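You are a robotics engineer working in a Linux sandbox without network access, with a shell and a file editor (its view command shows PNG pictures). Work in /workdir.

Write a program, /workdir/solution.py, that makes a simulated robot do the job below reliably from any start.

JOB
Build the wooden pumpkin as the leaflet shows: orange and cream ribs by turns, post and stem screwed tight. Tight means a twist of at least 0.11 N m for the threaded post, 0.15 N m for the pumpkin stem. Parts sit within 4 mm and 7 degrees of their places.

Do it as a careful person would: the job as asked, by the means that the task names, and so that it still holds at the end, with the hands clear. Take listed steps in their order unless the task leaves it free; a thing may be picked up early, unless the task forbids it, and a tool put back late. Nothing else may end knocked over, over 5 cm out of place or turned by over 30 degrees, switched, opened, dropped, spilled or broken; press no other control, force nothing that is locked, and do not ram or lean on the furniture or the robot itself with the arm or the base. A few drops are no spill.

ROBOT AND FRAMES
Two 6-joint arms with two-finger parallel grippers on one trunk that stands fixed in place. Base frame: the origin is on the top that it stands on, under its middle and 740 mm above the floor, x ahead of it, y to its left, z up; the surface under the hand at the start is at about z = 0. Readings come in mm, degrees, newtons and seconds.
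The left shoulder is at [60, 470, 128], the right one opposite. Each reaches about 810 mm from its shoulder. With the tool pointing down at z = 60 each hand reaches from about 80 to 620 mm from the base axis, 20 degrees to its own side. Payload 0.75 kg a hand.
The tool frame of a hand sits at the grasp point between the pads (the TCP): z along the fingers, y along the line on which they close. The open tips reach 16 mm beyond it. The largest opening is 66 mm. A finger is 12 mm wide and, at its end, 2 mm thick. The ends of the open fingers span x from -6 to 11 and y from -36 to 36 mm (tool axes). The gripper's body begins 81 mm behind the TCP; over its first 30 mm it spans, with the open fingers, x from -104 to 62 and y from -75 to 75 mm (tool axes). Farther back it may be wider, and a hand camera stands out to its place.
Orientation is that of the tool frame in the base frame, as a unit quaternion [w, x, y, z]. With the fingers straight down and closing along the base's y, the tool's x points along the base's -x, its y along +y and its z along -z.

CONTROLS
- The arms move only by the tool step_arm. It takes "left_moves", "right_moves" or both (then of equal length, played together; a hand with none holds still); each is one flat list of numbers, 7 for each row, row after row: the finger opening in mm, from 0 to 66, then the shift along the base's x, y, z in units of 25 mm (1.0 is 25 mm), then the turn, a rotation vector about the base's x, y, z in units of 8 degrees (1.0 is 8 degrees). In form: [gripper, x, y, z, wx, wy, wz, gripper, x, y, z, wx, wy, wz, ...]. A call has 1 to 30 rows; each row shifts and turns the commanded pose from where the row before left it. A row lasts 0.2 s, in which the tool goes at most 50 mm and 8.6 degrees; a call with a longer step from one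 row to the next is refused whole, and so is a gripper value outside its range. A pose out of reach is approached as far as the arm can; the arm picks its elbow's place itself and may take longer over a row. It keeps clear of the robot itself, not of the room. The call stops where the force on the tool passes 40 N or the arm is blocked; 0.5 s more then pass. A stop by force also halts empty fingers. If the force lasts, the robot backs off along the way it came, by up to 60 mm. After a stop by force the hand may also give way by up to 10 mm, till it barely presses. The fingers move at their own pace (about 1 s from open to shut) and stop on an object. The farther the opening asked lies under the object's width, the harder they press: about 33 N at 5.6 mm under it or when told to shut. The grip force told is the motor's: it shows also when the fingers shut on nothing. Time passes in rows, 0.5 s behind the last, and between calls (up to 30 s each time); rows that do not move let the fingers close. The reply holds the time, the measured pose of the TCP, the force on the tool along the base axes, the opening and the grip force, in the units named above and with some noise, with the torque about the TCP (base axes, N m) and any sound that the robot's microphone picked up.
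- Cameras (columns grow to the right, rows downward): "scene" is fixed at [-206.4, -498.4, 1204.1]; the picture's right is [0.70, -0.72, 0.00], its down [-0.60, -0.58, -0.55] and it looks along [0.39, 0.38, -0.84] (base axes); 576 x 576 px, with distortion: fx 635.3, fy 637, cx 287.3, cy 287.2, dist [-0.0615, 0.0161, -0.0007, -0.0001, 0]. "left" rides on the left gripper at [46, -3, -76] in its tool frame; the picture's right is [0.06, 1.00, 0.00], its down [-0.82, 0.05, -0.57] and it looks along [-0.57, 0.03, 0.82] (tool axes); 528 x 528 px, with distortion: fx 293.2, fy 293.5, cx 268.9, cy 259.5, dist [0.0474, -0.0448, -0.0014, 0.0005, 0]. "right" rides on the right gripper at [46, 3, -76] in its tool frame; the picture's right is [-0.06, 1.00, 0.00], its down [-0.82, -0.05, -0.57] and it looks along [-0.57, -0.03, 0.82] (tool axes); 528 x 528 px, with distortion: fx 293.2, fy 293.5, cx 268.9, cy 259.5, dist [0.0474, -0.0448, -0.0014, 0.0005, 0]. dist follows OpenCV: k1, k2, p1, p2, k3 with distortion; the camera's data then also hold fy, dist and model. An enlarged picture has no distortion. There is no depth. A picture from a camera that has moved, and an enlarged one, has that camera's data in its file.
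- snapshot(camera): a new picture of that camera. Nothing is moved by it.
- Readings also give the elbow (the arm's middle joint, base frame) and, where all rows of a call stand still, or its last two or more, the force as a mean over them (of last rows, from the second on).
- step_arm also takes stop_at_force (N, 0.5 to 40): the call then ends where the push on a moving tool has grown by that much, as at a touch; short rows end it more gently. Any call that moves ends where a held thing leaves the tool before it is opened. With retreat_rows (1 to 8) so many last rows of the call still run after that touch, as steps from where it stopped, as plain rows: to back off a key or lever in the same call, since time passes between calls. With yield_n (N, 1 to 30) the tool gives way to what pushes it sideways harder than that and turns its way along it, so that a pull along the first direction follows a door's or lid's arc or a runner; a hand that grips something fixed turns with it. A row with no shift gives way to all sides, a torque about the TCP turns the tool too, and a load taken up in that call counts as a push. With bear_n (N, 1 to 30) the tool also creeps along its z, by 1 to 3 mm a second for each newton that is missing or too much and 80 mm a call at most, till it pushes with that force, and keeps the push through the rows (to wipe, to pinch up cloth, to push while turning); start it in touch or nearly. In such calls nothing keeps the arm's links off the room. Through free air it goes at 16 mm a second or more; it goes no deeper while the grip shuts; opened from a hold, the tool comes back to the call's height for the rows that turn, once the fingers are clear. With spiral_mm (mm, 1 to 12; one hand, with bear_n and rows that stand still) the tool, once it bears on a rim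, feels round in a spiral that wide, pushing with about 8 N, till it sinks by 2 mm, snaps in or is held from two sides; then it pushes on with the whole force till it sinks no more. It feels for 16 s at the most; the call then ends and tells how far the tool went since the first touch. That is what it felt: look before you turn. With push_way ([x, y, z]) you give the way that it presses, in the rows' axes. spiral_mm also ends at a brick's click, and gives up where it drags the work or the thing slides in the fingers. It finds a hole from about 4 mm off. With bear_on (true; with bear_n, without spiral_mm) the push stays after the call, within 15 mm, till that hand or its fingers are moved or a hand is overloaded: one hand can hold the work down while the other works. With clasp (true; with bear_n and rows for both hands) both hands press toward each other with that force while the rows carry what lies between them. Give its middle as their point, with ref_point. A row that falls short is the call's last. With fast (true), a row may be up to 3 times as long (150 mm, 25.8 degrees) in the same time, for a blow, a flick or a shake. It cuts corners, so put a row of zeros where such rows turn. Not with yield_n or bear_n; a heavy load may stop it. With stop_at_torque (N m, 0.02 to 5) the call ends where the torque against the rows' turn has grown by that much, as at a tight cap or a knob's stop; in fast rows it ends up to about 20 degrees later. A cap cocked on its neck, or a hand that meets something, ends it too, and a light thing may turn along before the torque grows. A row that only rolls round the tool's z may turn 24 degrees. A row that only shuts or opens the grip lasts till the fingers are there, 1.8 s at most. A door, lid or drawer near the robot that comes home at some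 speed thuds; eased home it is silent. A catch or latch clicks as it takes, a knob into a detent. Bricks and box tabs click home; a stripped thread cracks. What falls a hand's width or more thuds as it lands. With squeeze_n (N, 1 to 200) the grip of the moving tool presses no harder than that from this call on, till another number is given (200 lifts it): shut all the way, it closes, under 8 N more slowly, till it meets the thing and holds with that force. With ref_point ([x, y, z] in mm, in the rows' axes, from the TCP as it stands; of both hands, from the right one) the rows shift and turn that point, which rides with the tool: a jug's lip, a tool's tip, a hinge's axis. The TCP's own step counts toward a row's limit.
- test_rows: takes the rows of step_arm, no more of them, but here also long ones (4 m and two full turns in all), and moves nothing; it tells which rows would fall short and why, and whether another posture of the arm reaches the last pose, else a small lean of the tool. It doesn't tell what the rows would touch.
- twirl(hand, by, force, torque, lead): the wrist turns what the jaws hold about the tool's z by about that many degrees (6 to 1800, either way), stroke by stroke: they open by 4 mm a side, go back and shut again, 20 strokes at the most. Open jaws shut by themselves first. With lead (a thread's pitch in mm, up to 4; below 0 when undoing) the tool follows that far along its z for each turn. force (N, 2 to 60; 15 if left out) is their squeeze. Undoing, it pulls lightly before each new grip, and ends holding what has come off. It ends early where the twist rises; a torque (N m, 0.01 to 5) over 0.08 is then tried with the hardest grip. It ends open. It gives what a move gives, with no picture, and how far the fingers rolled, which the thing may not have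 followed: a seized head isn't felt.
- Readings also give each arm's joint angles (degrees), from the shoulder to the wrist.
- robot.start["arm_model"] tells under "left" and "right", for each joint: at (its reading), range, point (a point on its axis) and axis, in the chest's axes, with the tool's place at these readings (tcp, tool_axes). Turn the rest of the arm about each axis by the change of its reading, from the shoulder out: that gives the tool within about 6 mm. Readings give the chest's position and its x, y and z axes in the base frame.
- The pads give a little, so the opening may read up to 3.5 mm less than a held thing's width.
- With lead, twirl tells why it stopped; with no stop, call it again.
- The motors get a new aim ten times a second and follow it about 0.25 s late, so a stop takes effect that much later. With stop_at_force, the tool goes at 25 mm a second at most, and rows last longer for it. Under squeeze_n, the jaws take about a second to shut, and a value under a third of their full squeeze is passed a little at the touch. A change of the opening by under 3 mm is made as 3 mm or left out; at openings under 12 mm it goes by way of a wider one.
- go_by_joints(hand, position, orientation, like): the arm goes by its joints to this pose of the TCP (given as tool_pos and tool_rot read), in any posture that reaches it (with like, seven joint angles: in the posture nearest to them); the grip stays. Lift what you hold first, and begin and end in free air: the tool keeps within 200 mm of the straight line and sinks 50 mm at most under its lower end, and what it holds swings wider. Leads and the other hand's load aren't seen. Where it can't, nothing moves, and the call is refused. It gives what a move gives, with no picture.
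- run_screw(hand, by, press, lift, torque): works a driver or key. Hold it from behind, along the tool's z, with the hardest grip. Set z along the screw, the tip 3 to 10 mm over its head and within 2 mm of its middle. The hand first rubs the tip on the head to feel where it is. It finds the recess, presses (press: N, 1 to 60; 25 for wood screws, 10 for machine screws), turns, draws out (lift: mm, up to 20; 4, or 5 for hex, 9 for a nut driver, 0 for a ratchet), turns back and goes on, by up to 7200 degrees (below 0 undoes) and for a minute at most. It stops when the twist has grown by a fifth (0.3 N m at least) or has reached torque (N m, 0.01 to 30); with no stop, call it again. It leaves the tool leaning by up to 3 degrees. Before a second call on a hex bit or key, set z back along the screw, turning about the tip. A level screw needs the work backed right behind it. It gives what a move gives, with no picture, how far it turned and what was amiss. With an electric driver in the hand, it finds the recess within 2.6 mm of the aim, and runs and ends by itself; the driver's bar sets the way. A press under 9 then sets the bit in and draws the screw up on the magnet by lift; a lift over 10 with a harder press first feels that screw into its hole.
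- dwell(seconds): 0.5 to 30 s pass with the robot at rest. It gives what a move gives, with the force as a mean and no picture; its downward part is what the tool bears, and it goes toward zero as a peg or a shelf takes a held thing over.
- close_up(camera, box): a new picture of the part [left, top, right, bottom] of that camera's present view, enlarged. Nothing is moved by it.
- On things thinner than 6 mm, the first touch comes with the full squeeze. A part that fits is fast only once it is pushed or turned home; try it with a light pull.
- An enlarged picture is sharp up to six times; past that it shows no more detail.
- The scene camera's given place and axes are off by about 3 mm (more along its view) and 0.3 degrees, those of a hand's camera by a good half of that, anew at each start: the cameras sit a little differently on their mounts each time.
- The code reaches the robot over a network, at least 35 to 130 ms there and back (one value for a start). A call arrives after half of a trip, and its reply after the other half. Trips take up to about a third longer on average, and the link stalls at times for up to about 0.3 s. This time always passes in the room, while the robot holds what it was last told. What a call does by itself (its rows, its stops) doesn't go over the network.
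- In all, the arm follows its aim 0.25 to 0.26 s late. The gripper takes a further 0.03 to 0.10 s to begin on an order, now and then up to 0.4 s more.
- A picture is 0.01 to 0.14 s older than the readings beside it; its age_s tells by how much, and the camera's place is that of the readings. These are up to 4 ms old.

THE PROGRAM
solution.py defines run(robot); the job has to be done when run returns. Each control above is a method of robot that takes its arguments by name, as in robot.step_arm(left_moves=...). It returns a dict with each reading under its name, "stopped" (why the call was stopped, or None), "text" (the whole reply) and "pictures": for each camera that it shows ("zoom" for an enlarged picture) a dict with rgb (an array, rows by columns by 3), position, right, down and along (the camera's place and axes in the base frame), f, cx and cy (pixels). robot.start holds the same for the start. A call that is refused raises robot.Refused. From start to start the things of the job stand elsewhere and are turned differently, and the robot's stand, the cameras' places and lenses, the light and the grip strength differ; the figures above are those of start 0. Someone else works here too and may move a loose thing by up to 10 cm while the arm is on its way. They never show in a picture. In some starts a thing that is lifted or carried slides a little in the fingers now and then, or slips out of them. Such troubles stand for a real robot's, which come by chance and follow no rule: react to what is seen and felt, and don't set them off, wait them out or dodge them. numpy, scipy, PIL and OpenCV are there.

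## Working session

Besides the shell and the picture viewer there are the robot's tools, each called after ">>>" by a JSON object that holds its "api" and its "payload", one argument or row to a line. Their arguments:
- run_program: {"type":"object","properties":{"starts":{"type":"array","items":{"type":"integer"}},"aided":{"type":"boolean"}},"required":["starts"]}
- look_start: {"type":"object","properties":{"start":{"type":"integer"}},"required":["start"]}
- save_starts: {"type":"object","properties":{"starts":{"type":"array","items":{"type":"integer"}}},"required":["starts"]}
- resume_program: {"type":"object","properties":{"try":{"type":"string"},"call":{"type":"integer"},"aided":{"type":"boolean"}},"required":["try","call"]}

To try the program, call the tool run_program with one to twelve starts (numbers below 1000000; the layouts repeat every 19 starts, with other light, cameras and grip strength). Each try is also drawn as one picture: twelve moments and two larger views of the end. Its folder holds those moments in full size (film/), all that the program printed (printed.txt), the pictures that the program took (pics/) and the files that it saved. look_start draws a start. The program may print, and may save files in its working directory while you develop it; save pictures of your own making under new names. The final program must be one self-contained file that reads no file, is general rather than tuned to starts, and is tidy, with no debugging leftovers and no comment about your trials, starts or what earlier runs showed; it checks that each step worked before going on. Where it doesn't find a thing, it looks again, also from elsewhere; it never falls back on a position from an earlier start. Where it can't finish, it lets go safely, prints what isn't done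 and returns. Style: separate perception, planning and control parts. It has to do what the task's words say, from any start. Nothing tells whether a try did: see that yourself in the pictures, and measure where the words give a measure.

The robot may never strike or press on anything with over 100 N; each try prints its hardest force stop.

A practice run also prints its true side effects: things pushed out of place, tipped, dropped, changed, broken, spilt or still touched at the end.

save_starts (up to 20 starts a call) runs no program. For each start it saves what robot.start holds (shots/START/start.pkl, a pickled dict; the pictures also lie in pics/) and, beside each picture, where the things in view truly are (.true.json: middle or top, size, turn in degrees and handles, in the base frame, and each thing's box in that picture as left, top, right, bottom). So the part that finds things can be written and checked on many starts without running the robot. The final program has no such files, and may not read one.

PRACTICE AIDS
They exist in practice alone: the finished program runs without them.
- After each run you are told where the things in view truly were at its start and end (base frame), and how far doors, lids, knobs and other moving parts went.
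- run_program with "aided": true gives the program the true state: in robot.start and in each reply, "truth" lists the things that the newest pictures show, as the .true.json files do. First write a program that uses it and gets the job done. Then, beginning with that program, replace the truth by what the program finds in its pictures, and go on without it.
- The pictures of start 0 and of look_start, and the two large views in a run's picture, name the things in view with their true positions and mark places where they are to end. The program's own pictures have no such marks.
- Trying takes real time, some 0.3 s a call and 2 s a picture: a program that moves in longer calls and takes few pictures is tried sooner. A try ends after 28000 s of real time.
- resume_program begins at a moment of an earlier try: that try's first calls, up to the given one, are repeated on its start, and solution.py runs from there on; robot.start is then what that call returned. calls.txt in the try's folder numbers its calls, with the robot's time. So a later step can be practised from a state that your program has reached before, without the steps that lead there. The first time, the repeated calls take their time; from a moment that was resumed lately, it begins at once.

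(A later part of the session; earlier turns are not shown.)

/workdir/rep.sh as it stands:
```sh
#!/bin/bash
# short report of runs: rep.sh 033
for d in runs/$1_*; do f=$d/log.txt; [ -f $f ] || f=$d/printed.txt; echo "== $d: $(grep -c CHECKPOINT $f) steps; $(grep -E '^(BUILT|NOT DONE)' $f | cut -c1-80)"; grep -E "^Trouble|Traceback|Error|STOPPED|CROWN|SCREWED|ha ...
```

>>> {"api": "run_program", "payload": {
  "starts": [1006,227,246,228],
  "aided": true
}}

```text
start 1006: the program ran to its end; ended at 1438 s after 1184 calls; force stops 0; side effects: none; picture: runs/068_start1006/film.png
truly, at the start (base frame, mm): round pumpkin base middle [188.0, 44.0, 19.0], turned -106.0 degrees; orange rib middle [400.0, 390.0, 78.0], turned -167.0 degrees; cream rib middle [420.0, 304.0, 78.0], turned -167.0 degrees; orange rib middle [410.0, 347.0, 78.0], turned -167.0 degrees; cream rib middle [423.0, -301.0, 78.0], turned 146.0 degrees; orange rib middle [448.0, -265.0, 78.0], turned 146.0 degrees; cream rib middle [430.0, 261.0, 78.0], turned -167.0 degrees; orange rib middle [398.0, -337.0, 78.0], turned 146.0 degrees; cream rib middle [373.0, -373.0, 78.0], turned 146.0 degrees; green crown middle [156.0, 246.0, 11.0], turned -118.0 degrees; wooden leaf middle [152.0, -240.0, 43.0], turned -165.0 degrees; wooden leaf middle [163.0, -283.0, 43.0], turned -165.0 degrees; threaded post middle [434.0, 217.0, 81.0], turned 103.0 degrees; pumpkin stem middle [226.0, -137.0, 22.0], turned 91.0 degrees; short rib rack middle [405.0, -315.0, 11.0], turned -124.0 degrees; long rib rack middle [414.0, 302.0, 11.0], turned -77.0 degrees
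truly, at the end (base frame, mm): round pumpkin base middle [188.0, 44.0, 19.0], turned -106.0 degrees; orange rib middle [156.0, 99.0, 80.0], turned 119.0 degrees; cream rib middle [127.0, 61.0, 80.0], turned 164.0 degrees; orange rib middle [243.0, 75.0, 80.0], turned 29.0 degrees; cream rib middle [249.0, 27.0, 80.0], turned -15.0 degrees; orange rib middle [133.0, 13.0, 80.0], turned -151.0 degrees; cream rib middle [205.0, 105.0, 80.0], turned 74.0 degrees; orange rib middle [219.0, -11.0, 80.0], turned -61.0 degrees; cream rib middle [171.0, -17.0, 80.0], turned -105.0 degrees; green crown middle [187.0, 43.0, 153.0], turned -61.0 degrees; wooden leaf middle [208.0, 4.0, 184.0], turned -61.0 degrees; wooden leaf middle [165.0, 82.0, 184.0], turned 119.0 degrees; threaded post middle [188.0, 44.0, 99.0], turned -180.0 degrees; pumpkin stem middle [188.0, 44.0, 186.0], turned 68.0 degrees; leaf pane middle [280.0, -839.0, 66.0], turned 0.0 degrees; leaf pane middle [280.0, -887.0, 66.0], turned 0.0 degrees
The post is tight: it has borne a twist of 0.21 N m.
The stem is tight: it has borne a twist of 0.25 N m.
BUILT

start 227: the program ran to its end; ended at 1457 s after 1189 calls; force stops 0; side effects: none; picture: runs/068_start227/film.png
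truly, at the start (base frame, mm): round pumpkin base middle [188.0, 44.0, 19.0], turned -106.0 degrees; orange rib middle [400.0, 390.0, 78.0], turned -167.0 degrees; cream rib middle [420.0, 304.0, 78.0], turned -167.0 degrees; orange rib middle [410.0, 347.0, 78.0], turned -167.0 degrees; cream rib middle [423.0, -301.0, 78.0], turned 146.0 degrees; orange rib middle [448.0, -265.0, 78.0], turned 146.0 degrees; cream rib middle [430.0, 261.0, 78.0], turned -167.0 degrees; orange rib middle [398.0, -337.0, 78.0], turned 146.0 degrees; cream rib middle [373.0, -373.0, 78.0], turned 146.0 degrees; green crown middle [156.0, 246.0, 11.0], turned -118.0 degrees; wooden leaf middle [152.0, -240.0, 43.0], turned -165.0 degrees; wooden leaf middle [163.0, -283.0, 43.0], turned -165.0 degrees; threaded post middle [434.0, 217.0, 81.0], turned 103.0 degrees; pumpkin stem middle [226.0, -137.0, 22.0], turned 91.0 degrees; short rib rack middle [405.0, -315.0, 11.0], turned -124.0 degrees; leaf block middle [180.0, -255.0, 11.0], turned -75.0 degrees
truly, at the end (base frame, mm): round pumpkin base middle [188.0, 44.0, 19.0], turned -106.0 degrees; orange rib middle [127.0, 61.0, 80.0], turned 165.0 degrees; cream rib middle [159.0, 100.0, 80.0], turned 119.0 degrees; orange rib middle [205.0, 104.0, 80.0], turned 74.0 degrees; cream rib middle [219.0, -11.0, 80.0], turned -61.0 degrees; orange rib middle [171.0, -17.0, 80.0], turned -106.0 degrees; cream rib middle [243.0, 75.0, 80.0], turned 30.0 degrees; orange rib middle [249.0, 27.0, 80.0], turned -16.0 degrees; cream rib middle [132.0, 12.0, 80.0], turned -150.0 degrees; green crown middle [187.0, 44.0, 153.0], turned -105.0 degrees; wooden leaf middle [176.0, 1.0, 184.0], turned -105.0 degrees; wooden leaf middle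 [199.0, 86.0, 184.0], turned 75.0 degrees; threaded post middle [188.0, 44.0, 99.0], turned 180.0 degrees; pumpkin stem middle [188.0, 44.0, 186.0], turned 56.0 degrees; leaf pane middle [280.0, -839.0, 66.0], turned 0.0 degrees; leaf pane middle [280.0, -887.0, 66.0], turned 0.0 degrees
The post is tight: it has borne a twist of 0.21 N m.
The stem is tight: it has borne a twist of 0.23 N m.
BUILT

start 246: the program ran to its end; ended at 1626 s after 1266 calls; force stops 0; side effects: none; picture: runs/068_start246/film.png
truly, at the start (base frame, mm): round pumpkin base middle [188.0, 44.0, 19.0], turned -106.0 degrees; orange rib middle [400.0, 390.0, 78.0], turned -167.0 degrees; cream rib middle [420.0, 304.0, 78.0], turned -167.0 degrees; orange rib middle [410.0, 347.0, 78.0], turned -167.0 degrees; cream rib middle [423.0, -301.0, 78.0], turned 146.0 degrees; orange rib middle [448.0, -265.0, 78.0], turned 146.0 degrees; cream rib middle [430.0, 261.0, 78.0], turned -167.0 degrees; orange rib middle [398.0, -337.0, 78.0], turned 146.0 degrees; cream rib middle [373.0, -373.0, 78.0], turned 146.0 degrees; green crown middle [156.0, 246.0, 11.0], turned -118.0 degrees; wooden leaf middle [152.0, -240.0, 43.0], turned -165.0 degrees; wooden leaf middle [163.0, -283.0, 43.0], turned -165.0 degrees; threaded post middle [434.0, 217.0, 81.0], turned 103.0 degrees; pumpkin stem middle [226.0, -137.0, 22.0], turned 91.0 degrees; short rib rack middle [405.0, -315.0, 11.0], turned -124.0 degrees; long rib rack middle [414.0, 302.0, 11.0], turned -77.0 degrees
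truly, at the end (base frame, mm): round pumpkin base middle [188.0, 44.0, 19.0], turned -106.0 degrees; orange rib middle [157.0, 99.0, 80.0], turned 119.0 degrees; cream rib middle [127.0, 61.0, 80.0], turned 164.0 degrees; orange rib middle [243.0, 74.0, 80.0], turned 29.0 degrees; cream rib middle [249.0, 26.0, 80.0], turned -15.0 degrees; orange rib middle [132.0, 13.0, 80.0], turned -151.0 degrees; cream rib middle [205.0, 104.0, 80.0], turned 74.0 degrees; orange rib middle [219.0, -12.0, 80.0], turned -61.0 degrees; cream rib middle [170.0, -18.0, 80.0], turned -105.0 degrees; green crown middle [188.0, 43.0, 153.0], turned -62.0 degrees; wooden leaf middle [208.0, 4.0, 184.0], turned -62.0 degrees; wooden leaf middle [167.0, 81.0, 184.0], turned 118.0 degrees; threaded post middle [188.0, 44.0, 99.0], turned 178.0 degrees; pumpkin stem middle [188.0, 44.0, 186.0], turned -1.0 degrees; leaf pane middle [280.0, -839.0, 66.0], turned 0.0 degrees; leaf pane middle [280.0, -887.0, 66.0], turned 0.0 degrees
The post is tight: it has borne a twist of 0.23 N m.
Trouble: the stem is not where it was.
The stem is tight: it has borne a twist of 0.26 N m.
BUILT

start 228: the program ran to its end; ended at 1486 s after 1182 calls; force stops 0; side effects: none; picture: runs/068_start228/film.png
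truly, at the start (base frame, mm): round pumpkin base middle [248.0, -5.0, 19.0], turned -89.0 degrees; orange rib middle [401.0, 407.0, 78.0], turned -145.0 degrees; cream rib middle [452.0, 335.0, 78.0], turned -145.0 degrees; orange rib middle [427.0, 371.0, 78.0], turned -145.0 degrees; cream rib middle [417.0, -289.0, 78.0], turned 154.0 degrees; orange rib middle [436.0, -250.0, 78.0], turned 154.0 degrees; cream rib middle [477.0, 299.0, 78.0], turned -145.0 degrees; orange rib middle [397.0, -328.0, 78.0], turned 154.0 degrees; cream rib middle [378.0, -368.0, 78.0], turned 154.0 degrees; green crown middle [294.0, 163.0, 11.0], turned -92.0 degrees; wooden leaf middle [97.0, -290.0, 43.0], turned -174.0 degrees; wooden leaf middle [101.0, -334.0, 43.0], turned -174.0 degrees; threaded post middle [497.0, 259.0, 81.0], turned 125.0 degrees; pumpkin stem middle [159.0, -142.0, 22.0], turned 103.0 degrees; short rib rack middle [401.0, -306.0, 11.0], turned -116.0 degrees; long rib rack middle [446.0, 331.0, 11.0], turned -55.0 degrees
truly, at the end (base frame, mm): round pumpkin base middle [248.0, -6.0, 19.0], turned -90.0 degrees; orange rib middle [203.0, 39.0, 80.0], turned 135.0 degrees; cream rib middle [311.0, -3.0, 80.0], turned 0.0 degrees; orange rib middle [291.0, 41.0, 80.0], turned 45.0 degrees; cream rib middle [185.0, -6.0, 80.0], turned -180.0 degrees; orange rib middle [293.0, -50.0, 80.0], turned -44.0 degrees; cream rib middle [248.0, 58.0, 80.0], turned 90.0 degrees; orange rib middle [203.0, -51.0, 80.0], turned -135.0 degrees; cream rib middle [249.0, -69.0, 80.0], turned -90.0 degrees; green crown middle [248.0, -5.0, 153.0], turned -46.0 degrees; wooden leaf middle [217.0, 26.0, 184.0], turned 134.0 degrees; wooden leaf middle [279.0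, -37.0, 184.0], turned -46.0 degrees; threaded post middle [248.0, -6.0, 99.0], turned 140.0 degrees; pumpkin stem middle [248.0, -6.0, 186.0], turned 86.0 degrees; leaf block middle [123.0, -312.0, 11.0], turned -84.0 degrees; short rib rack middle [400.0, -306.0, 11.0], turned -117.0 degrees
The post is tight: it has borne a twist of 0.21 N m.
The stem is tight: it has borne a twist of 0.22 N m.
BUILT
```

```bash
cd /workdir && cat src/*.py > solution.py; ./rep.sh 068; grep -h "is tight\|may not" runs/068*/printed.txt
```

```text
== runs/068_start1006: 16 steps; BUILT
[269] SCREWED post 0.212
[879] CROWN 2.9 true 3.0
[1049] SCREWED stem 0.251
[1052] CROWN -0.8 true 0.0
== runs/068_start227: 16 steps; BUILT
[278] SCREWED post 0.212
[878] CROWN 2.3 true 1.0
[1043] SCREWED stem 0.227
[1046] CROWN 1.5 true 0.0
== runs/068_start228: 16 steps; BUILT
[270] SCREWED post 0.211
[873] CROWN 2.7 true 3.0
[1043] SCREWED stem 0.219
[1046] CROWN -5.4 true -6.0
[1046] swivel crown
[1066] CROWN -0.8 true -1.0
== runs/068_start246: 16 steps; BUILT
[ 75] SPOT left crown  [146. 231.  10.] 0 true ([156.0, 246.0, 11.0], 0, [0.0, 21.0])
[301] SCREWED post 0.233
Trouble: the stem is not where it was.
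[907] SPOT right stem askew [ 254. -200.   28.] 1 true ([267.0, -183.0, 22.0], 0, [0.0, 44.0])
[975] CROWN 2.6 true 2.0
[1134] SCREWED stem 0.26
[1137] CROWN -0.5 true -1.0
The post is tight: it has borne a twist of 0.21 N m.
The stem is tight: it has borne a twist of 0.25 N m.
The post is tight: it has borne a twist of 0.21 N m.
The stem is tight: it has borne a twist of 0.23 N m.
The post is tight: it has borne a twist of 0.21 N m.
The stem is tight: it has borne a twist of 0.22 N m.
The post is tight: it has borne a twist of 0.23 N m.
The stem is tight: it has borne a twist of 0.26 N m.
```

```bash
cd /workdir && cat src/*.py > solution.py && cp solution.py old/final_v2.py && md5sum solution.py
```

```text
149fd06954cc8b75da182778a568e408  solution.py
```

>>> {"api": "run_program", "payload": {
  "starts": [1010,1011,1012,1013,1014,1015,1016,1017,1018,1019]
}}

```text
start 1010: the program ran to its end; ended at 1543 s after 1269 calls; force stops 0; side effects: none; picture: runs/069_start1010/film.png
truly, at the start (base frame, mm): round pumpkin base middle [241.0, -21.0, 19.0], turned -103.0 degrees; orange rib middle [259.0, 379.0, 78.0], turned -144.0 degrees; cream rib middle [311.0, 307.0, 78.0], turned -144.0 degrees; orange rib middle [285.0, 343.0, 78.0], turned -144.0 degrees; cream rib middle [372.0, -285.0, 78.0], turned 173.0 degrees; orange rib middle [378.0, -242.0, 78.0], turned 173.0 degrees; cream rib middle [337.0, 272.0, 78.0], turned -144.0 degrees; orange rib middle [367.0, -329.0, 78.0], turned 173.0 degrees; cream rib middle [361.0, -373.0, 78.0], turned 173.0 degrees; green crown middle [250.0, 140.0, 11.0], turned -90.0 degrees; wooden leaf middle [192.0, -281.0, 43.0], turned -172.0 degrees; wooden leaf middle [198.0, -324.0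, 43.0], turned -172.0 degrees; threaded post middle [357.0, 232.0, 81.0], turned 126.0 degrees; pumpkin stem middle [209.0, -186.0, 22.0], turned 104.0 degrees; short rib rack middle [363.0, -306.0, 11.0], turned -97.0 degrees; leaf block middle [218.0, -299.0, 11.0], turned -82.0 degrees
truly, at the end (base frame, mm): round pumpkin base middle [242.0, -22.0, 19.0], turned -103.0 degrees; orange rib middle [209.0, 32.0, 80.0], turned 122.0 degrees; cream rib middle [181.0, -7.0, 80.0], turned 167.0 degrees; orange rib middle [297.0, 10.0, 80.0], turned 32.0 degrees; cream rib middle [304.0, -39.0, 80.0], turned -13.0 degrees; orange rib middle [188.0, -55.0, 80.0], turned -149.0 degrees; cream rib middle [257.0, 40.0, 80.0], turned 77.0 degrees; orange rib middle [276.0, -75.0, 80.0], turned -58.0 degrees; cream rib middle [225.0, -83.0, 80.0], turned -103.0 degrees; green crown middle [243.0, -22.0, 153.0], turned -57.0 degrees; wooden leaf middle [266.0, -60.0, 184.0], turned -57.0 degrees; wooden leaf middle [218.0, 15.0, 184.0], turned 123.0 degrees; threaded post middle [242.0, -22.0, 99.0], turned -178.0 degrees; pumpkin stem middle [242.0, -22.0, 186.0], turned 77.0 degrees; leaf block middle [217.0, -300.0, 11.0], turned -82.0 degrees; short rib rack middle [361.0, -307.0, 11.0], turned -97.0 degrees
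The post is tight: it has borne a twist of 0.20 N m.
The stem is tight: it has borne a twist of 0.25 N m.
The pumpkin is built.

start 1011: the program ran to its end; ended at 1391 s after 1154 calls; force stops 0; side effects: none; picture: runs/069_start1011/film.png
truly, at the start (base frame, mm): round pumpkin base middle [226.0, -47.0, 19.0], turned -63.0 degrees; orange rib middle [405.0, 426.0, 78.0], turned 164.0 degrees; cream rib middle [381.0, 341.0, 78.0], turned 164.0 degrees; orange rib middle [393.0, 383.0, 78.0], turned 164.0 degrees; cream rib middle [474.0, -237.0, 78.0], turned -168.0 degrees; orange rib middle [465.0, -194.0, 78.0], turned -168.0 degrees; cream rib middle [369.0, 298.0, 78.0], turned 164.0 degrees; orange rib middle [483.0, -280.0, 78.0], turned -168.0 degrees; cream rib middle [492.0, -324.0, 78.0], turned -168.0 degrees; green crown middle [303.0, 141.0, 11.0], turned -120.0 degrees; wooden leaf middle [113.0, -254.0, 43.0], turned 180.0 degrees; wooden leaf middle [113.0, -298.0, 43.0], turned 180.0 degrees; threaded post middle [351.0, 258.0, 81.0], turned 74.0 degrees; pumpkin stem middle [214.0, -215.0, 22.0], turned 63.0 degrees; long rib rack middle [375.0, 343.0, 11.0], turned -106.0 degrees; short rib rack middle [472.0, -260.0, 11.0], turned -78.0 degrees
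truly, at the end (base frame, mm): round pumpkin base middle [226.0, -46.0, 19.0], turned -63.0 degrees; orange rib middle [245.0, 14.0, 80.0], turned 72.0 degrees; cream rib middle [197.0, 10.0, 80.0], turned 117.0 degrees; orange rib middle [166.0, -27.0, 80.0], turned 163.0 degrees; cream rib middle [255.0, -102.0, 80.0], turned -63.0 degrees; orange rib middle [286.0, -66.0, 80.0], turned -18.0 degrees; cream rib middle [281.0, -15.0, 80.0], turned 27.0 degrees; orange rib middle [207.0, -107.0, 80.0], turned -108.0 degrees; cream rib middle [170.0, -75.0, 80.0], turned -153.0 degrees; green crown middle [226.0, -46.0, 153.0], turned 160.0 degrees; wooden leaf middle [184.0, -31.0, 184.0], turned 160.0 degrees; wooden leaf middle [267.0, -61.0, 184.0], turned -19.0 degrees; threaded post middle [226.0, -46.0, 99.0], turned -179.0 degrees; pumpkin stem middle [226.0, -46.0, 186.0], turned 118.0 degrees; leaf pane middle [280.0, -939.0, 66.0], turned 0.0 degrees; leaf pane middle [280.0, -987.0, 66.0], turned 0.0 degrees
The post is tight: it has borne a twist of 0.23 N m.
The stem is tight: it has borne a twist of 0.21 N m.
The pumpkin is built.

start 1012: the program ran to its end; ended at 1460 s after 1216 calls; force stops 0; side effects: none; picture: runs/069_start1012/film.png
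truly, at the start (base frame, mm): round pumpkin base middle [212.0, -77.0, 19.0], turned -94.0 degrees; orange rib middle [431.0, 369.0, 78.0], turned 160.0 degrees; cream rib middle [401.0, 286.0, 78.0], turned 160.0 degrees; orange rib middle [416.0, 328.0, 78.0], turned 160.0 degrees; cream rib middle [517.0, -250.0, 78.0], turned 165.0 degrees; orange rib middle [528.0, -207.0, 78.0], turned 165.0 degrees; cream rib middle [386.0, 245.0, 78.0], turned 160.0 degrees; orange rib middle [506.0, -292.0, 78.0], turned 165.0 degrees; cream rib middle [495.0, -335.0, 78.0], turned 165.0 degrees; green crown middle [195.0, 122.0, 11.0], turned -92.0 degrees; wooden leaf middle [273.0, -322.0, 43.0], turned 149.0 degrees; wooden leaf middle [250.0, -360.0, 43.0], turned 149.0 degrees; threaded post middle [365.0, 206.0, 81.0], turned 70.0 degrees; pumpkin stem middle [229.0, -223.0, 22.0], turned 116.0 degrees; long rib rack middle [395.0, 289.0, 11.0], turned -110.0 degrees; short rib rack middle [505.0, -269.0, 11.0], turned -105.0 degrees
truly, at the end (base frame, mm): round pumpkin base middle [213.0, -77.0, 19.0], turned -95.0 degrees; orange rib middle [259.0, -34.0, 80.0], turned 40.0 degrees; cream rib middle [208.0, -140.0, 80.0], turned -94.0 degrees; orange rib middle [164.0, -118.0, 80.0], turned -139.0 degrees; cream rib middle [276.0, -82.0, 80.0], turned -5.0 degrees; orange rib middle [254.0, -125.0, 80.0], turned -49.0 degrees; cream rib middle [216.0, -14.0, 80.0], turned 85.0 degrees; orange rib middle [172.0, -28.0, 80.0], turned 130.0 degrees; cream rib middle [150.0, -72.0, 80.0], turned 175.0 degrees; green crown middle [214.0, -77.0, 153.0], turned -50.0 degrees; wooden leaf middle [242.0, -111.0, 184.0], turned -50.0 degrees; wooden leaf middle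 [186.0, -43.0, 184.0], turned 130.0 degrees; threaded post middle [213.0, -77.0, 99.0], turned -155.0 degrees; pumpkin stem middle [213.0, -77.0, 186.0], turned 126.0 degrees; leaf pane middle [280.0, -939.0, 66.0], turned 0.0 degrees; leaf pane middle [280.0, -987.0, 66.0], turned 0.0 degrees
The post is tight: it has borne a twist of 0.21 N m.
Trouble: the stem is not where it was.
The stem is tight: it has borne a twist of 0.25 N m.
The pumpkin is built.

start 1013: the program ran to its end; ended at 1616 s after 1256 calls; force stops 0; side effects: none; picture: runs/069_start1013/film.png
truly, at the start (base frame, mm): round pumpkin base middle [229.0, -83.0, 19.0], turned -93.0 degrees; orange rib middle [371.0, 407.0, 78.0], turned -157.0 degrees; cream rib middle [406.0, 326.0, 78.0], turned -157.0 degrees; orange rib middle [389.0, 367.0, 78.0], turned -157.0 degrees; cream rib middle [442.0, -277.0, 78.0], turned -141.0 degrees; orange rib middle [414.0, -243.0, 78.0], turned -141.0 degrees; cream rib middle [424.0, 286.0, 78.0], turned -157.0 degrees; orange rib middle [469.0, -311.0, 78.0], turned -141.0 degrees; cream rib middle [497.0, -345.0, 78.0], turned -141.0 degrees; green crown middle [233.0, 145.0, 11.0], turned -88.0 degrees; wooden leaf middle [214.0, -294.0, 43.0], turned -149.0 degrees; wooden leaf middle [236.0, -332.0, 43.0], turned -149.0 degrees; threaded post middle [435.0, 243.0, 81.0], turned 113.0 degrees; pumpkin stem middle [245.0, -214.0, 22.0], turned 88.0 degrees; long rib rack middle [400.0, 324.0, 11.0], turned -67.0 degrees; leaf block middle [245.0, -301.0, 11.0], turned -59.0 degrees
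truly, at the end (base frame, mm): round pumpkin base middle [230.0, -82.0, 19.0], turned -93.0 degrees; orange rib middle [226.0, -145.0, 80.0], turned -93.0 degrees; cream rib middle [182.0, -124.0, 80.0], turned -139.0 degrees; orange rib middle [233.0, -19.0, 80.0], turned 87.0 degrees; cream rib middle [187.0, -35.0, 80.0], turned 132.0 degrees; orange rib middle [166.0, -81.0, 80.0], turned 177.0 degrees; cream rib middle [277.0, -40.0, 80.0], turned 41.0 degrees; orange rib middle [293.0, -86.0, 80.0], turned -3.0 degrees; cream rib middle [272.0, -129.0, 80.0], turned -48.0 degrees; green crown middle [229.0, -81.0, 153.0], turned -2.0 degrees; wooden leaf middle [185.0, -80.0, 184.0], turned 178.0 degrees; wooden leaf middle [273.0, -84.0, 184.0], turned -3.0 degrees; threaded post middle [230.0, -82.0, 99.0], turned -108.0 degrees; pumpkin stem middle [230.0, -82.0, 186.0], turned 52.0 degrees; leaf block middle [245.0, -304.0, 11.0], turned -59.0 degrees
The post is tight: it has borne a twist of 0.22 N m.
The stem is tight: it has borne a twist of 0.24 N m.
The pumpkin is built.

start 1014: the program ran to its end; ended at 1540 s after 1213 calls; force stops 0; side effects: none; picture: runs/069_start1014/film.png
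truly, at the start (base frame, mm): round pumpkin base middle [259.0, -73.0, 19.0], turned -82.0 degrees; orange rib middle [352.0, 451.0, 78.0], turned 178.0 degrees; cream rib middle [348.0, 363.0, 78.0], turned 178.0 degrees; orange rib middle [350.0, 407.0, 78.0], turned 178.0 degrees; cream rib middle [477.0, -283.0, 78.0], turned -151.0 degrees; orange rib middle [455.0, -244.0, 78.0], turned -151.0 degrees; cream rib middle [346.0, 319.0, 78.0], turned 178.0 degrees; orange rib middle [498.0, -321.0, 78.0], turned -151.0 degrees; cream rib middle [520.0, -360.0, 78.0], turned -151.0 degrees; green crown middle [154.0, 123.0, 11.0], turned -98.0 degrees; wooden leaf middle [245.0, -310.0, 43.0], turned -177.0 degrees; wooden leaf middle [248.0, -354.0, 43.0], turned -177.0 degrees; threaded post middle [338.0, 276.0, 81.0], turned 88.0 degrees; pumpkin stem middle [102.0, -202.0, 22.0], turned 74.0 degrees; long rib rack middle [341.0, 364.0, 11.0], turned -92.0 degrees; short rib rack middle [482.0, -305.0, 11.0], turned -61.0 degrees
truly, at the end (base frame, mm): round pumpkin base middle [259.0, -76.0, 19.0], turned -82.0 degrees; orange rib middle [251.0, -14.0, 80.0], turned 98.0 degrees; cream rib middle [207.0, -40.0, 80.0], turned 143.0 degrees; orange rib middle [268.0, -139.0, 80.0], turned -82.0 degrees; cream rib middle [221.0, -127.0, 80.0], turned -127.0 degrees; orange rib middle [197.0, -85.0, 80.0], turned -172.0 degrees; cream rib middle [298.0, -26.0, 80.0], turned 53.0 degrees; orange rib middle [323.0, -70.0, 80.0], turned 8.0 degrees; cream rib middle [310.0, -115.0, 80.0], turned -37.0 degrees; green crown middle [260.0, -76.0, 153.0], turned -173.0 degrees; wooden leaf middle [216.0, -81.0, 184.0], turned -173.0 degrees; wooden leaf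 middle [304.0, -71.0, 184.0], turned 7.0 degrees; threaded post middle [259.0, -76.0, 99.0], turned 72.0 degrees; pumpkin stem middle [259.0, -76.0, 186.0], turned 72.0 degrees; leaf block middle [268.0, -334.0, 11.0], turned -86.0 degrees
The post is tight: it has borne a twist of 0.24 N m.
The stem is tight: it has borne a twist of 0.24 N m.
The pumpkin is built.

start 1015: the program ran to its end; ended at 1521 s after 1234 calls; force stops 0; side effects: none; picture: runs/069_start1015/film.png
truly, at the start (base frame, mm): round pumpkin base middle [234.0, -21.0, 19.0], turned -101.0 degrees; orange rib middle [494.0, 357.0, 78.0], turned 141.0 degrees; cream rib middle [439.0, 289.0, 78.0], turned 141.0 degrees; orange rib middle [467.0, 323.0, 78.0], turned 141.0 degrees; cream rib middle [458.0, -331.0, 78.0], turned 152.0 degrees; orange rib middle [479.0, -292.0, 78.0], turned 152.0 degrees; cream rib middle [411.0, 255.0, 78.0], turned 141.0 degrees; orange rib middle [438.0, -370.0, 78.0], turned 152.0 degrees; cream rib middle [417.0, -408.0, 78.0], turned 152.0 degrees; green crown middle [256.0, 188.0, 11.0], turned -102.0 degrees; wooden leaf middle [217.0, -286.0, 43.0], turned -165.0 degrees; wooden leaf middle [229.0, -328.0, 43.0], turned -165.0 degrees; threaded post middle [378.0, 225.0, 81.0], turned 51.0 degrees; pumpkin stem middle [228.0, -178.0, 22.0], turned 64.0 degrees; long rib rack middle [433.0, 293.0, 11.0], turned -129.0 degrees; leaf block middle [245.0, -301.0, 11.0], turned -75.0 degrees
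truly, at the end (base frame, mm): round pumpkin base middle [234.0, -20.0, 19.0], turned -101.0 degrees; orange rib middle [287.0, 15.0, 80.0], turned 34.0 degrees; cream rib middle [172.0, -8.0, 80.0], turned 169.0 degrees; orange rib middle [199.0, 32.0, 80.0], turned 124.0 degrees; cream rib middle [296.0, -33.0, 80.0], turned -12.0 degrees; orange rib middle [269.0, -73.0, 80.0], turned -56.0 degrees; cream rib middle [244.0, 42.0, 80.0], turned 79.0 degrees; orange rib middle [181.0, -56.0, 80.0], turned -147.0 degrees; cream rib middle [222.0, -82.0, 80.0], turned -101.0 degrees; green crown middle [234.0, -20.0, 153.0], turned 125.0 degrees; wooden leaf middle [259.0, -57.0, 184.0], turned -55.0 degrees; wooden leaf middle [209.0, 15.0, 184.0], turned 125.0 degrees; threaded post middle [234.0, -20.0, 99.0], turned 163.0 degrees; pumpkin stem middle [234.0, -20.0, 186.0], turned 91.0 degrees; leaf pane middle [280.0, -939.0, 66.0], turned 0.0 degrees; leaf pane middle [280.0, -987.0, 66.0], turned 0.0 degrees
The post is tight: it has borne a twist of 0.18 N m.
The stem is tight: it has borne a twist of 0.22 N m.
The pumpkin is built.

start 1016: the program ran to its end; ended at 1626 s after 1303 calls; force stops 0; side effects: none; picture: runs/069_start1016/film.png
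truly, at the start (base frame, mm): round pumpkin base middle [243.0, -28.0, 19.0], turned -93.0 degrees; orange rib middle [444.0, 391.0, 78.0], turned -157.0 degrees; cream rib middle [477.0, 310.0, 78.0], turned -157.0 degrees; orange rib middle [461.0, 350.0, 78.0], turned -157.0 degrees; cream rib middle [483.0, -374.0, 78.0], turned 165.0 degrees; orange rib middle [494.0, -332.0, 78.0], turned 165.0 degrees; cream rib middle [494.0, 269.0, 78.0], turned -157.0 degrees; orange rib middle [471.0, -416.0, 78.0], turned 165.0 degrees; cream rib middle [460.0, -459.0, 78.0], turned 165.0 degrees; green crown middle [280.0, 140.0, 11.0], turned -65.0 degrees; wooden leaf middle [284.0, -327.0, 43.0], turned 143.0 degrees; wooden leaf middle [258.0, -362.0, 43.0], turned 143.0 degrees; threaded post middle [505.0, 226.0, 81.0], turned 113.0 degrees; pumpkin stem middle [196.0, -245.0, 22.0], turned 99.0 degrees; long rib rack middle [471.0, 307.0, 11.0], turned -67.0 degrees; leaf block middle [289.0, -358.0, 11.0], turned -127.0 degrees
truly, at the end (base frame, mm): round pumpkin base middle [242.0, -28.0, 19.0], turned -94.0 degrees; orange rib middle [179.0, -23.0, 80.0], turned 176.0 degrees; cream rib middle [201.0, 20.0, 80.0], turned 132.0 degrees; orange rib middle [244.0, 35.0, 80.0], turned 86.0 degrees; cream rib middle [195.0, -69.0, 80.0], turned -140.0 degrees; orange rib middle [238.0, -91.0, 80.0], turned -94.0 degrees; cream rib middle [289.0, 15.0, 80.0], turned 41.0 degrees; orange rib middle [306.0, -32.0, 80.0], turned -3.0 degrees; cream rib middle [284.0, -76.0, 80.0], turned -49.0 degrees; green crown middle [242.0, -28.0, 153.0], turned -4.0 degrees; wooden leaf middle [286.0, -32.0, 184.0], turned -4.0 degrees; wooden leaf middle [199.0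, -25.0, 184.0], turned 176.0 degrees; threaded post middle [242.0, -28.0, 99.0], turned 61.0 degrees; pumpkin stem middle [242.0, -28.0, 186.0], turned 144.0 degrees; leaf block middle [288.0, -359.0, 11.0], turned -127.0 degrees; short rib rack middle [469.0, -394.0, 11.0], turned -105.0 degrees
The post is tight: it has borne a twist of 0.23 N m.
The stem is tight: it has borne a twist of 0.21 N m.
The pumpkin is built.

start 1017: the program ran to its end; ended at 1514 s after 1284 calls; force stops 0; side effects: none; picture: runs/069_start1017/film.png
truly, at the start (base frame, mm): round pumpkin base middle [249.0, -43.0, 19.0], turned -65.0 degrees; orange rib middle [366.0, 402.0, 78.0], turned -144.0 degrees; cream rib middle [418.0, 331.0, 78.0], turned -144.0 degrees; orange rib middle [392.0, 367.0, 78.0], turned -144.0 degrees; cream rib middle [477.0, -382.0, 78.0], turned 153.0 degrees; orange rib middle [497.0, -343.0, 78.0], turned 153.0 degrees; cream rib middle [444.0, 295.0, 78.0], turned -144.0 degrees; orange rib middle [458.0, -421.0, 78.0], turned 153.0 degrees; cream rib middle [438.0, -461.0, 78.0], turned 153.0 degrees; green crown middle [170.0, 175.0, 11.0], turned -90.0 degrees; wooden leaf middle [177.0, -318.0, 43.0], turned -143.0 degrees; wooden leaf middle [203.0, -353.0, 43.0], turned -143.0 degrees; threaded post middle [464.0, 256.0, 81.0], turned 126.0 degrees; pumpkin stem middle [349.0, -212.0, 22.0], turned 97.0 degrees; short rib rack middle [462.0, -399.0, 11.0], turned -117.0 degrees; long rib rack middle [412.0, 327.0, 11.0], turned -54.0 degrees
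truly, at the end (base frame, mm): round pumpkin base middle [249.0, -43.0, 19.0], turned -65.0 degrees; orange rib middle [223.0, 15.0, 80.0], turned 115.0 degrees; cream rib middle [190.0, -21.0, 80.0], turned 160.0 degrees; orange rib middle [192.0, -69.0, 80.0], turned -155.0 degrees; cream rib middle [309.0, -64.0, 80.0], turned -20.0 degrees; orange rib middle [307.0, -16.0, 80.0], turned 25.0 degrees; cream rib middle [271.0, 17.0, 80.0], turned 70.0 degrees; orange rib middle [276.0, -100.0, 80.0], turned -65.0 degrees; cream rib middle [227.0, -102.0, 80.0], turned -110.0 degrees; green crown middle [249.0, -42.0, 153.0], turned -66.0 degrees; wooden leaf middle [267.0, -82.0, 184.0], turned -66.0 degrees; wooden leaf middle [230.0, -2.0, 184.0], turned 114.0 degrees; threaded post middle [249.0, -43.0, 99.0], turned 43.0 degrees; pumpkin stem middle [249.0, -43.0, 186.0], turned 140.0 degrees; leaf pane middle [280.0, -939.0, 66.0], turned 0.0 degrees; leaf pane middle [280.0, -987.0, 66.0], turned 0.0 degrees
The post is tight: it has borne a twist of 0.21 N m.
The stem is tight: it has borne a twist of 0.21 N m.
The pumpkin is built.

start 1018: the program ran to its end; ended at 1476 s after 1241 calls; force stops 0; side effects: none; picture: runs/069_start1018/film.png
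truly, at the start (base frame, mm): round pumpkin base middle [252.0, -4.0, 19.0], turned -76.0 degrees; orange rib middle [429.0, 399.0, 78.0], turned 176.0 degrees; cream rib middle [423.0, 312.0, 78.0], turned 176.0 degrees; orange rib middle [426.0, 356.0, 78.0], turned 176.0 degrees; cream rib middle [560.0, -272.0, 78.0], turned -179.0 degrees; orange rib middle [560.0, -228.0, 78.0], turned -179.0 degrees; cream rib middle [419.0, 268.0, 78.0], turned 176.0 degrees; orange rib middle [561.0, -316.0, 78.0], turned -179.0 degrees; cream rib middle [562.0, -360.0, 78.0], turned -179.0 degrees; green crown middle [255.0, 207.0, 11.0], turned -126.0 degrees; wooden leaf middle [340.0, -223.0, 43.0], turned 177.0 degrees; wooden leaf middle [338.0, -267.0, 43.0], turned 177.0 degrees; threaded post middle [410.0, 224.0, 81.0], turned 86.0 degrees; pumpkin stem middle [256.0, -161.0, 22.0], turned 83.0 degrees; leaf block middle [362.0, -246.0, 11.0], turned -93.0 degrees; short rib rack middle [554.0, -294.0, 11.0], turned -89.0 degrees
truly, at the end (base frame, mm): round pumpkin base middle [249.0, -10.0, 19.0], turned -76.0 degrees; orange rib middle [234.0, 52.0, 80.0], turned 104.0 degrees; cream rib middle [195.0, 23.0, 80.0], turned 148.0 degrees; orange rib middle [188.0, -25.0, 80.0], turned -166.0 degrees; cream rib middle [305.0, -41.0, 80.0], turned -31.0 degrees; orange rib middle [264.0, -71.0, 80.0], turned -76.0 degrees; cream rib middle [282.0, 45.0, 80.0], turned 58.0 degrees; orange rib middle [311.0, 5.0, 80.0], turned 14.0 degrees; cream rib middle [216.0, -64.0, 80.0], turned -121.0 degrees; green crown middle [249.0, -11.0, 153.0], turned -77.0 degrees; wooden leaf middle [259.0, -54.0, 184.0], turned -77.0 degrees; wooden leaf middle [239.0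, 32.0, 184.0], turned 103.0 degrees; threaded post middle [249.0, -10.0, 99.0], turned 122.0 degrees; pumpkin stem middle [249.0, -10.0, 186.0], turned 60.0 degrees; long rib rack middle [416.0, 312.0, 11.0], turned -94.0 degrees; leaf pane middle [330.0, -889.0, 66.0], turned 0.0 degrees
The post is tight: it has borne a twist of 0.21 N m.
The stem is tight: it has borne a twist of 0.27 N m.
The pumpkin is built.

start 1019: the program ran to its end; ended at 1435 s after 1213 calls; force stops 0; side effects: none; picture: runs/069_start1019/film.png
truly, at the start (base frame, mm): round pumpkin base middle [236.0, -41.0, 19.0], turned -71.0 degrees; orange rib middle [451.0, 400.0, 78.0], turned -156.0 degrees; cream rib middle [487.0, 319.0, 78.0], turned -156.0 degrees; orange rib middle [469.0, 360.0, 78.0], turned -156.0 degrees; cream rib middle [437.0, -299.0, 78.0], turned 171.0 degrees; orange rib middle [444.0, -256.0, 78.0], turned 171.0 degrees; cream rib middle [505.0, 279.0, 78.0], turned -156.0 degrees; orange rib middle [430.0, -342.0, 78.0], turned 171.0 degrees; cream rib middle [423.0, -386.0, 78.0], turned 171.0 degrees; green crown middle [307.0, 140.0, 11.0], turned -59.0 degrees; wooden leaf middle [168.0, -264.0, 43.0], turned -163.0 degrees; wooden leaf middle [181.0, -306.0, 43.0], turned -163.0 degrees; threaded post middle [517.0, 236.0, 81.0], turned 114.0 degrees; pumpkin stem middle [287.0, -211.0, 22.0], turned 84.0 degrees; short rib rack middle [427.0, -320.0, 11.0], turned -99.0 degrees; long rib rack middle [481.0, 317.0, 11.0], turned -66.0 degrees
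truly, at the end (base frame, mm): round pumpkin base middle [237.0, -43.0, 19.0], turned -72.0 degrees; orange rib middle [297.0, -24.0, 80.0], turned 17.0 degrees; cream rib middle [179.0, -16.0, 80.0], turned 153.0 degrees; orange rib middle [217.0, 17.0, 80.0], turned 108.0 degrees; cream rib middle [208.0, -100.0, 80.0], turned -117.0 degrees; orange rib middle [256.0, -104.0, 80.0], turned -72.0 degrees; cream rib middle [266.0, 13.0, 80.0], turned 63.0 degrees; orange rib middle [176.0, -63.0, 80.0], turned -162.0 degrees; cream rib middle [293.0, -72.0, 80.0], turned -27.0 degrees; green crown middle [236.0, -43.0, 153.0], turned -72.0 degrees; wooden leaf middle [249.0, -85.0, 184.0], turned -72.0 degrees; wooden leaf middle [222.0, -2.0, 184.0], turned 109.0 degrees; threaded post middle [237.0, -43.0, 99.0], turned 47.0 degrees; pumpkin stem middle [237.0, -43.0, 186.0], turned 147.0 degrees; leaf pane middle [330.0, -939.0, 66.0], turned 0.0 degrees; leaf pane middle [330.0, -987.0, 66.0], turned 0.0 degrees
The post is tight: it has borne a twist of 0.22 N m.
The stem is tight: it has borne a twist of 0.23 N m.
The pumpkin is built.
```

```bash
cd /workdir && ls runs/069_start1018/film | head -20 && python3 - <<'EOF'
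import cv2,glob,numpy as np
tiles=[]
for d in sorted(glob.glob('runs/069_start*')):
    im=cv2.imread(d+'/film.png'); t=im[600:1000,120:520].copy()
    f=sorted(glob.glob(d+'/film/*'))
    s=cv2.imread([x for x in f if 'scene' in x or True][11]); 
    h,w=s.shape[:2]; c=s[int(h*.42):int(h*.78),int(w*.33):int(w*.69)]
    c=cv2.resize(c,(300,300),interpolation=cv2.INTER_CUBIC); cv2.putText(c,d[-4:],(5,20),0,0.7,(0,0,255),2); tiles.append(c)
cv2.imwrite('m.png',np.vstack([np.hstack(tiles[:5]),np.hstack(tiles[5:])]))
EOF
```

```text
00_0s.png
01_46s.png
02_85s.png
03_150s.png
04_233s.png
05_356s.png
06_493s.png
07_680s.png
08_842s.png
09_1039s.png
10_1214s.png
11_1476s.png
```

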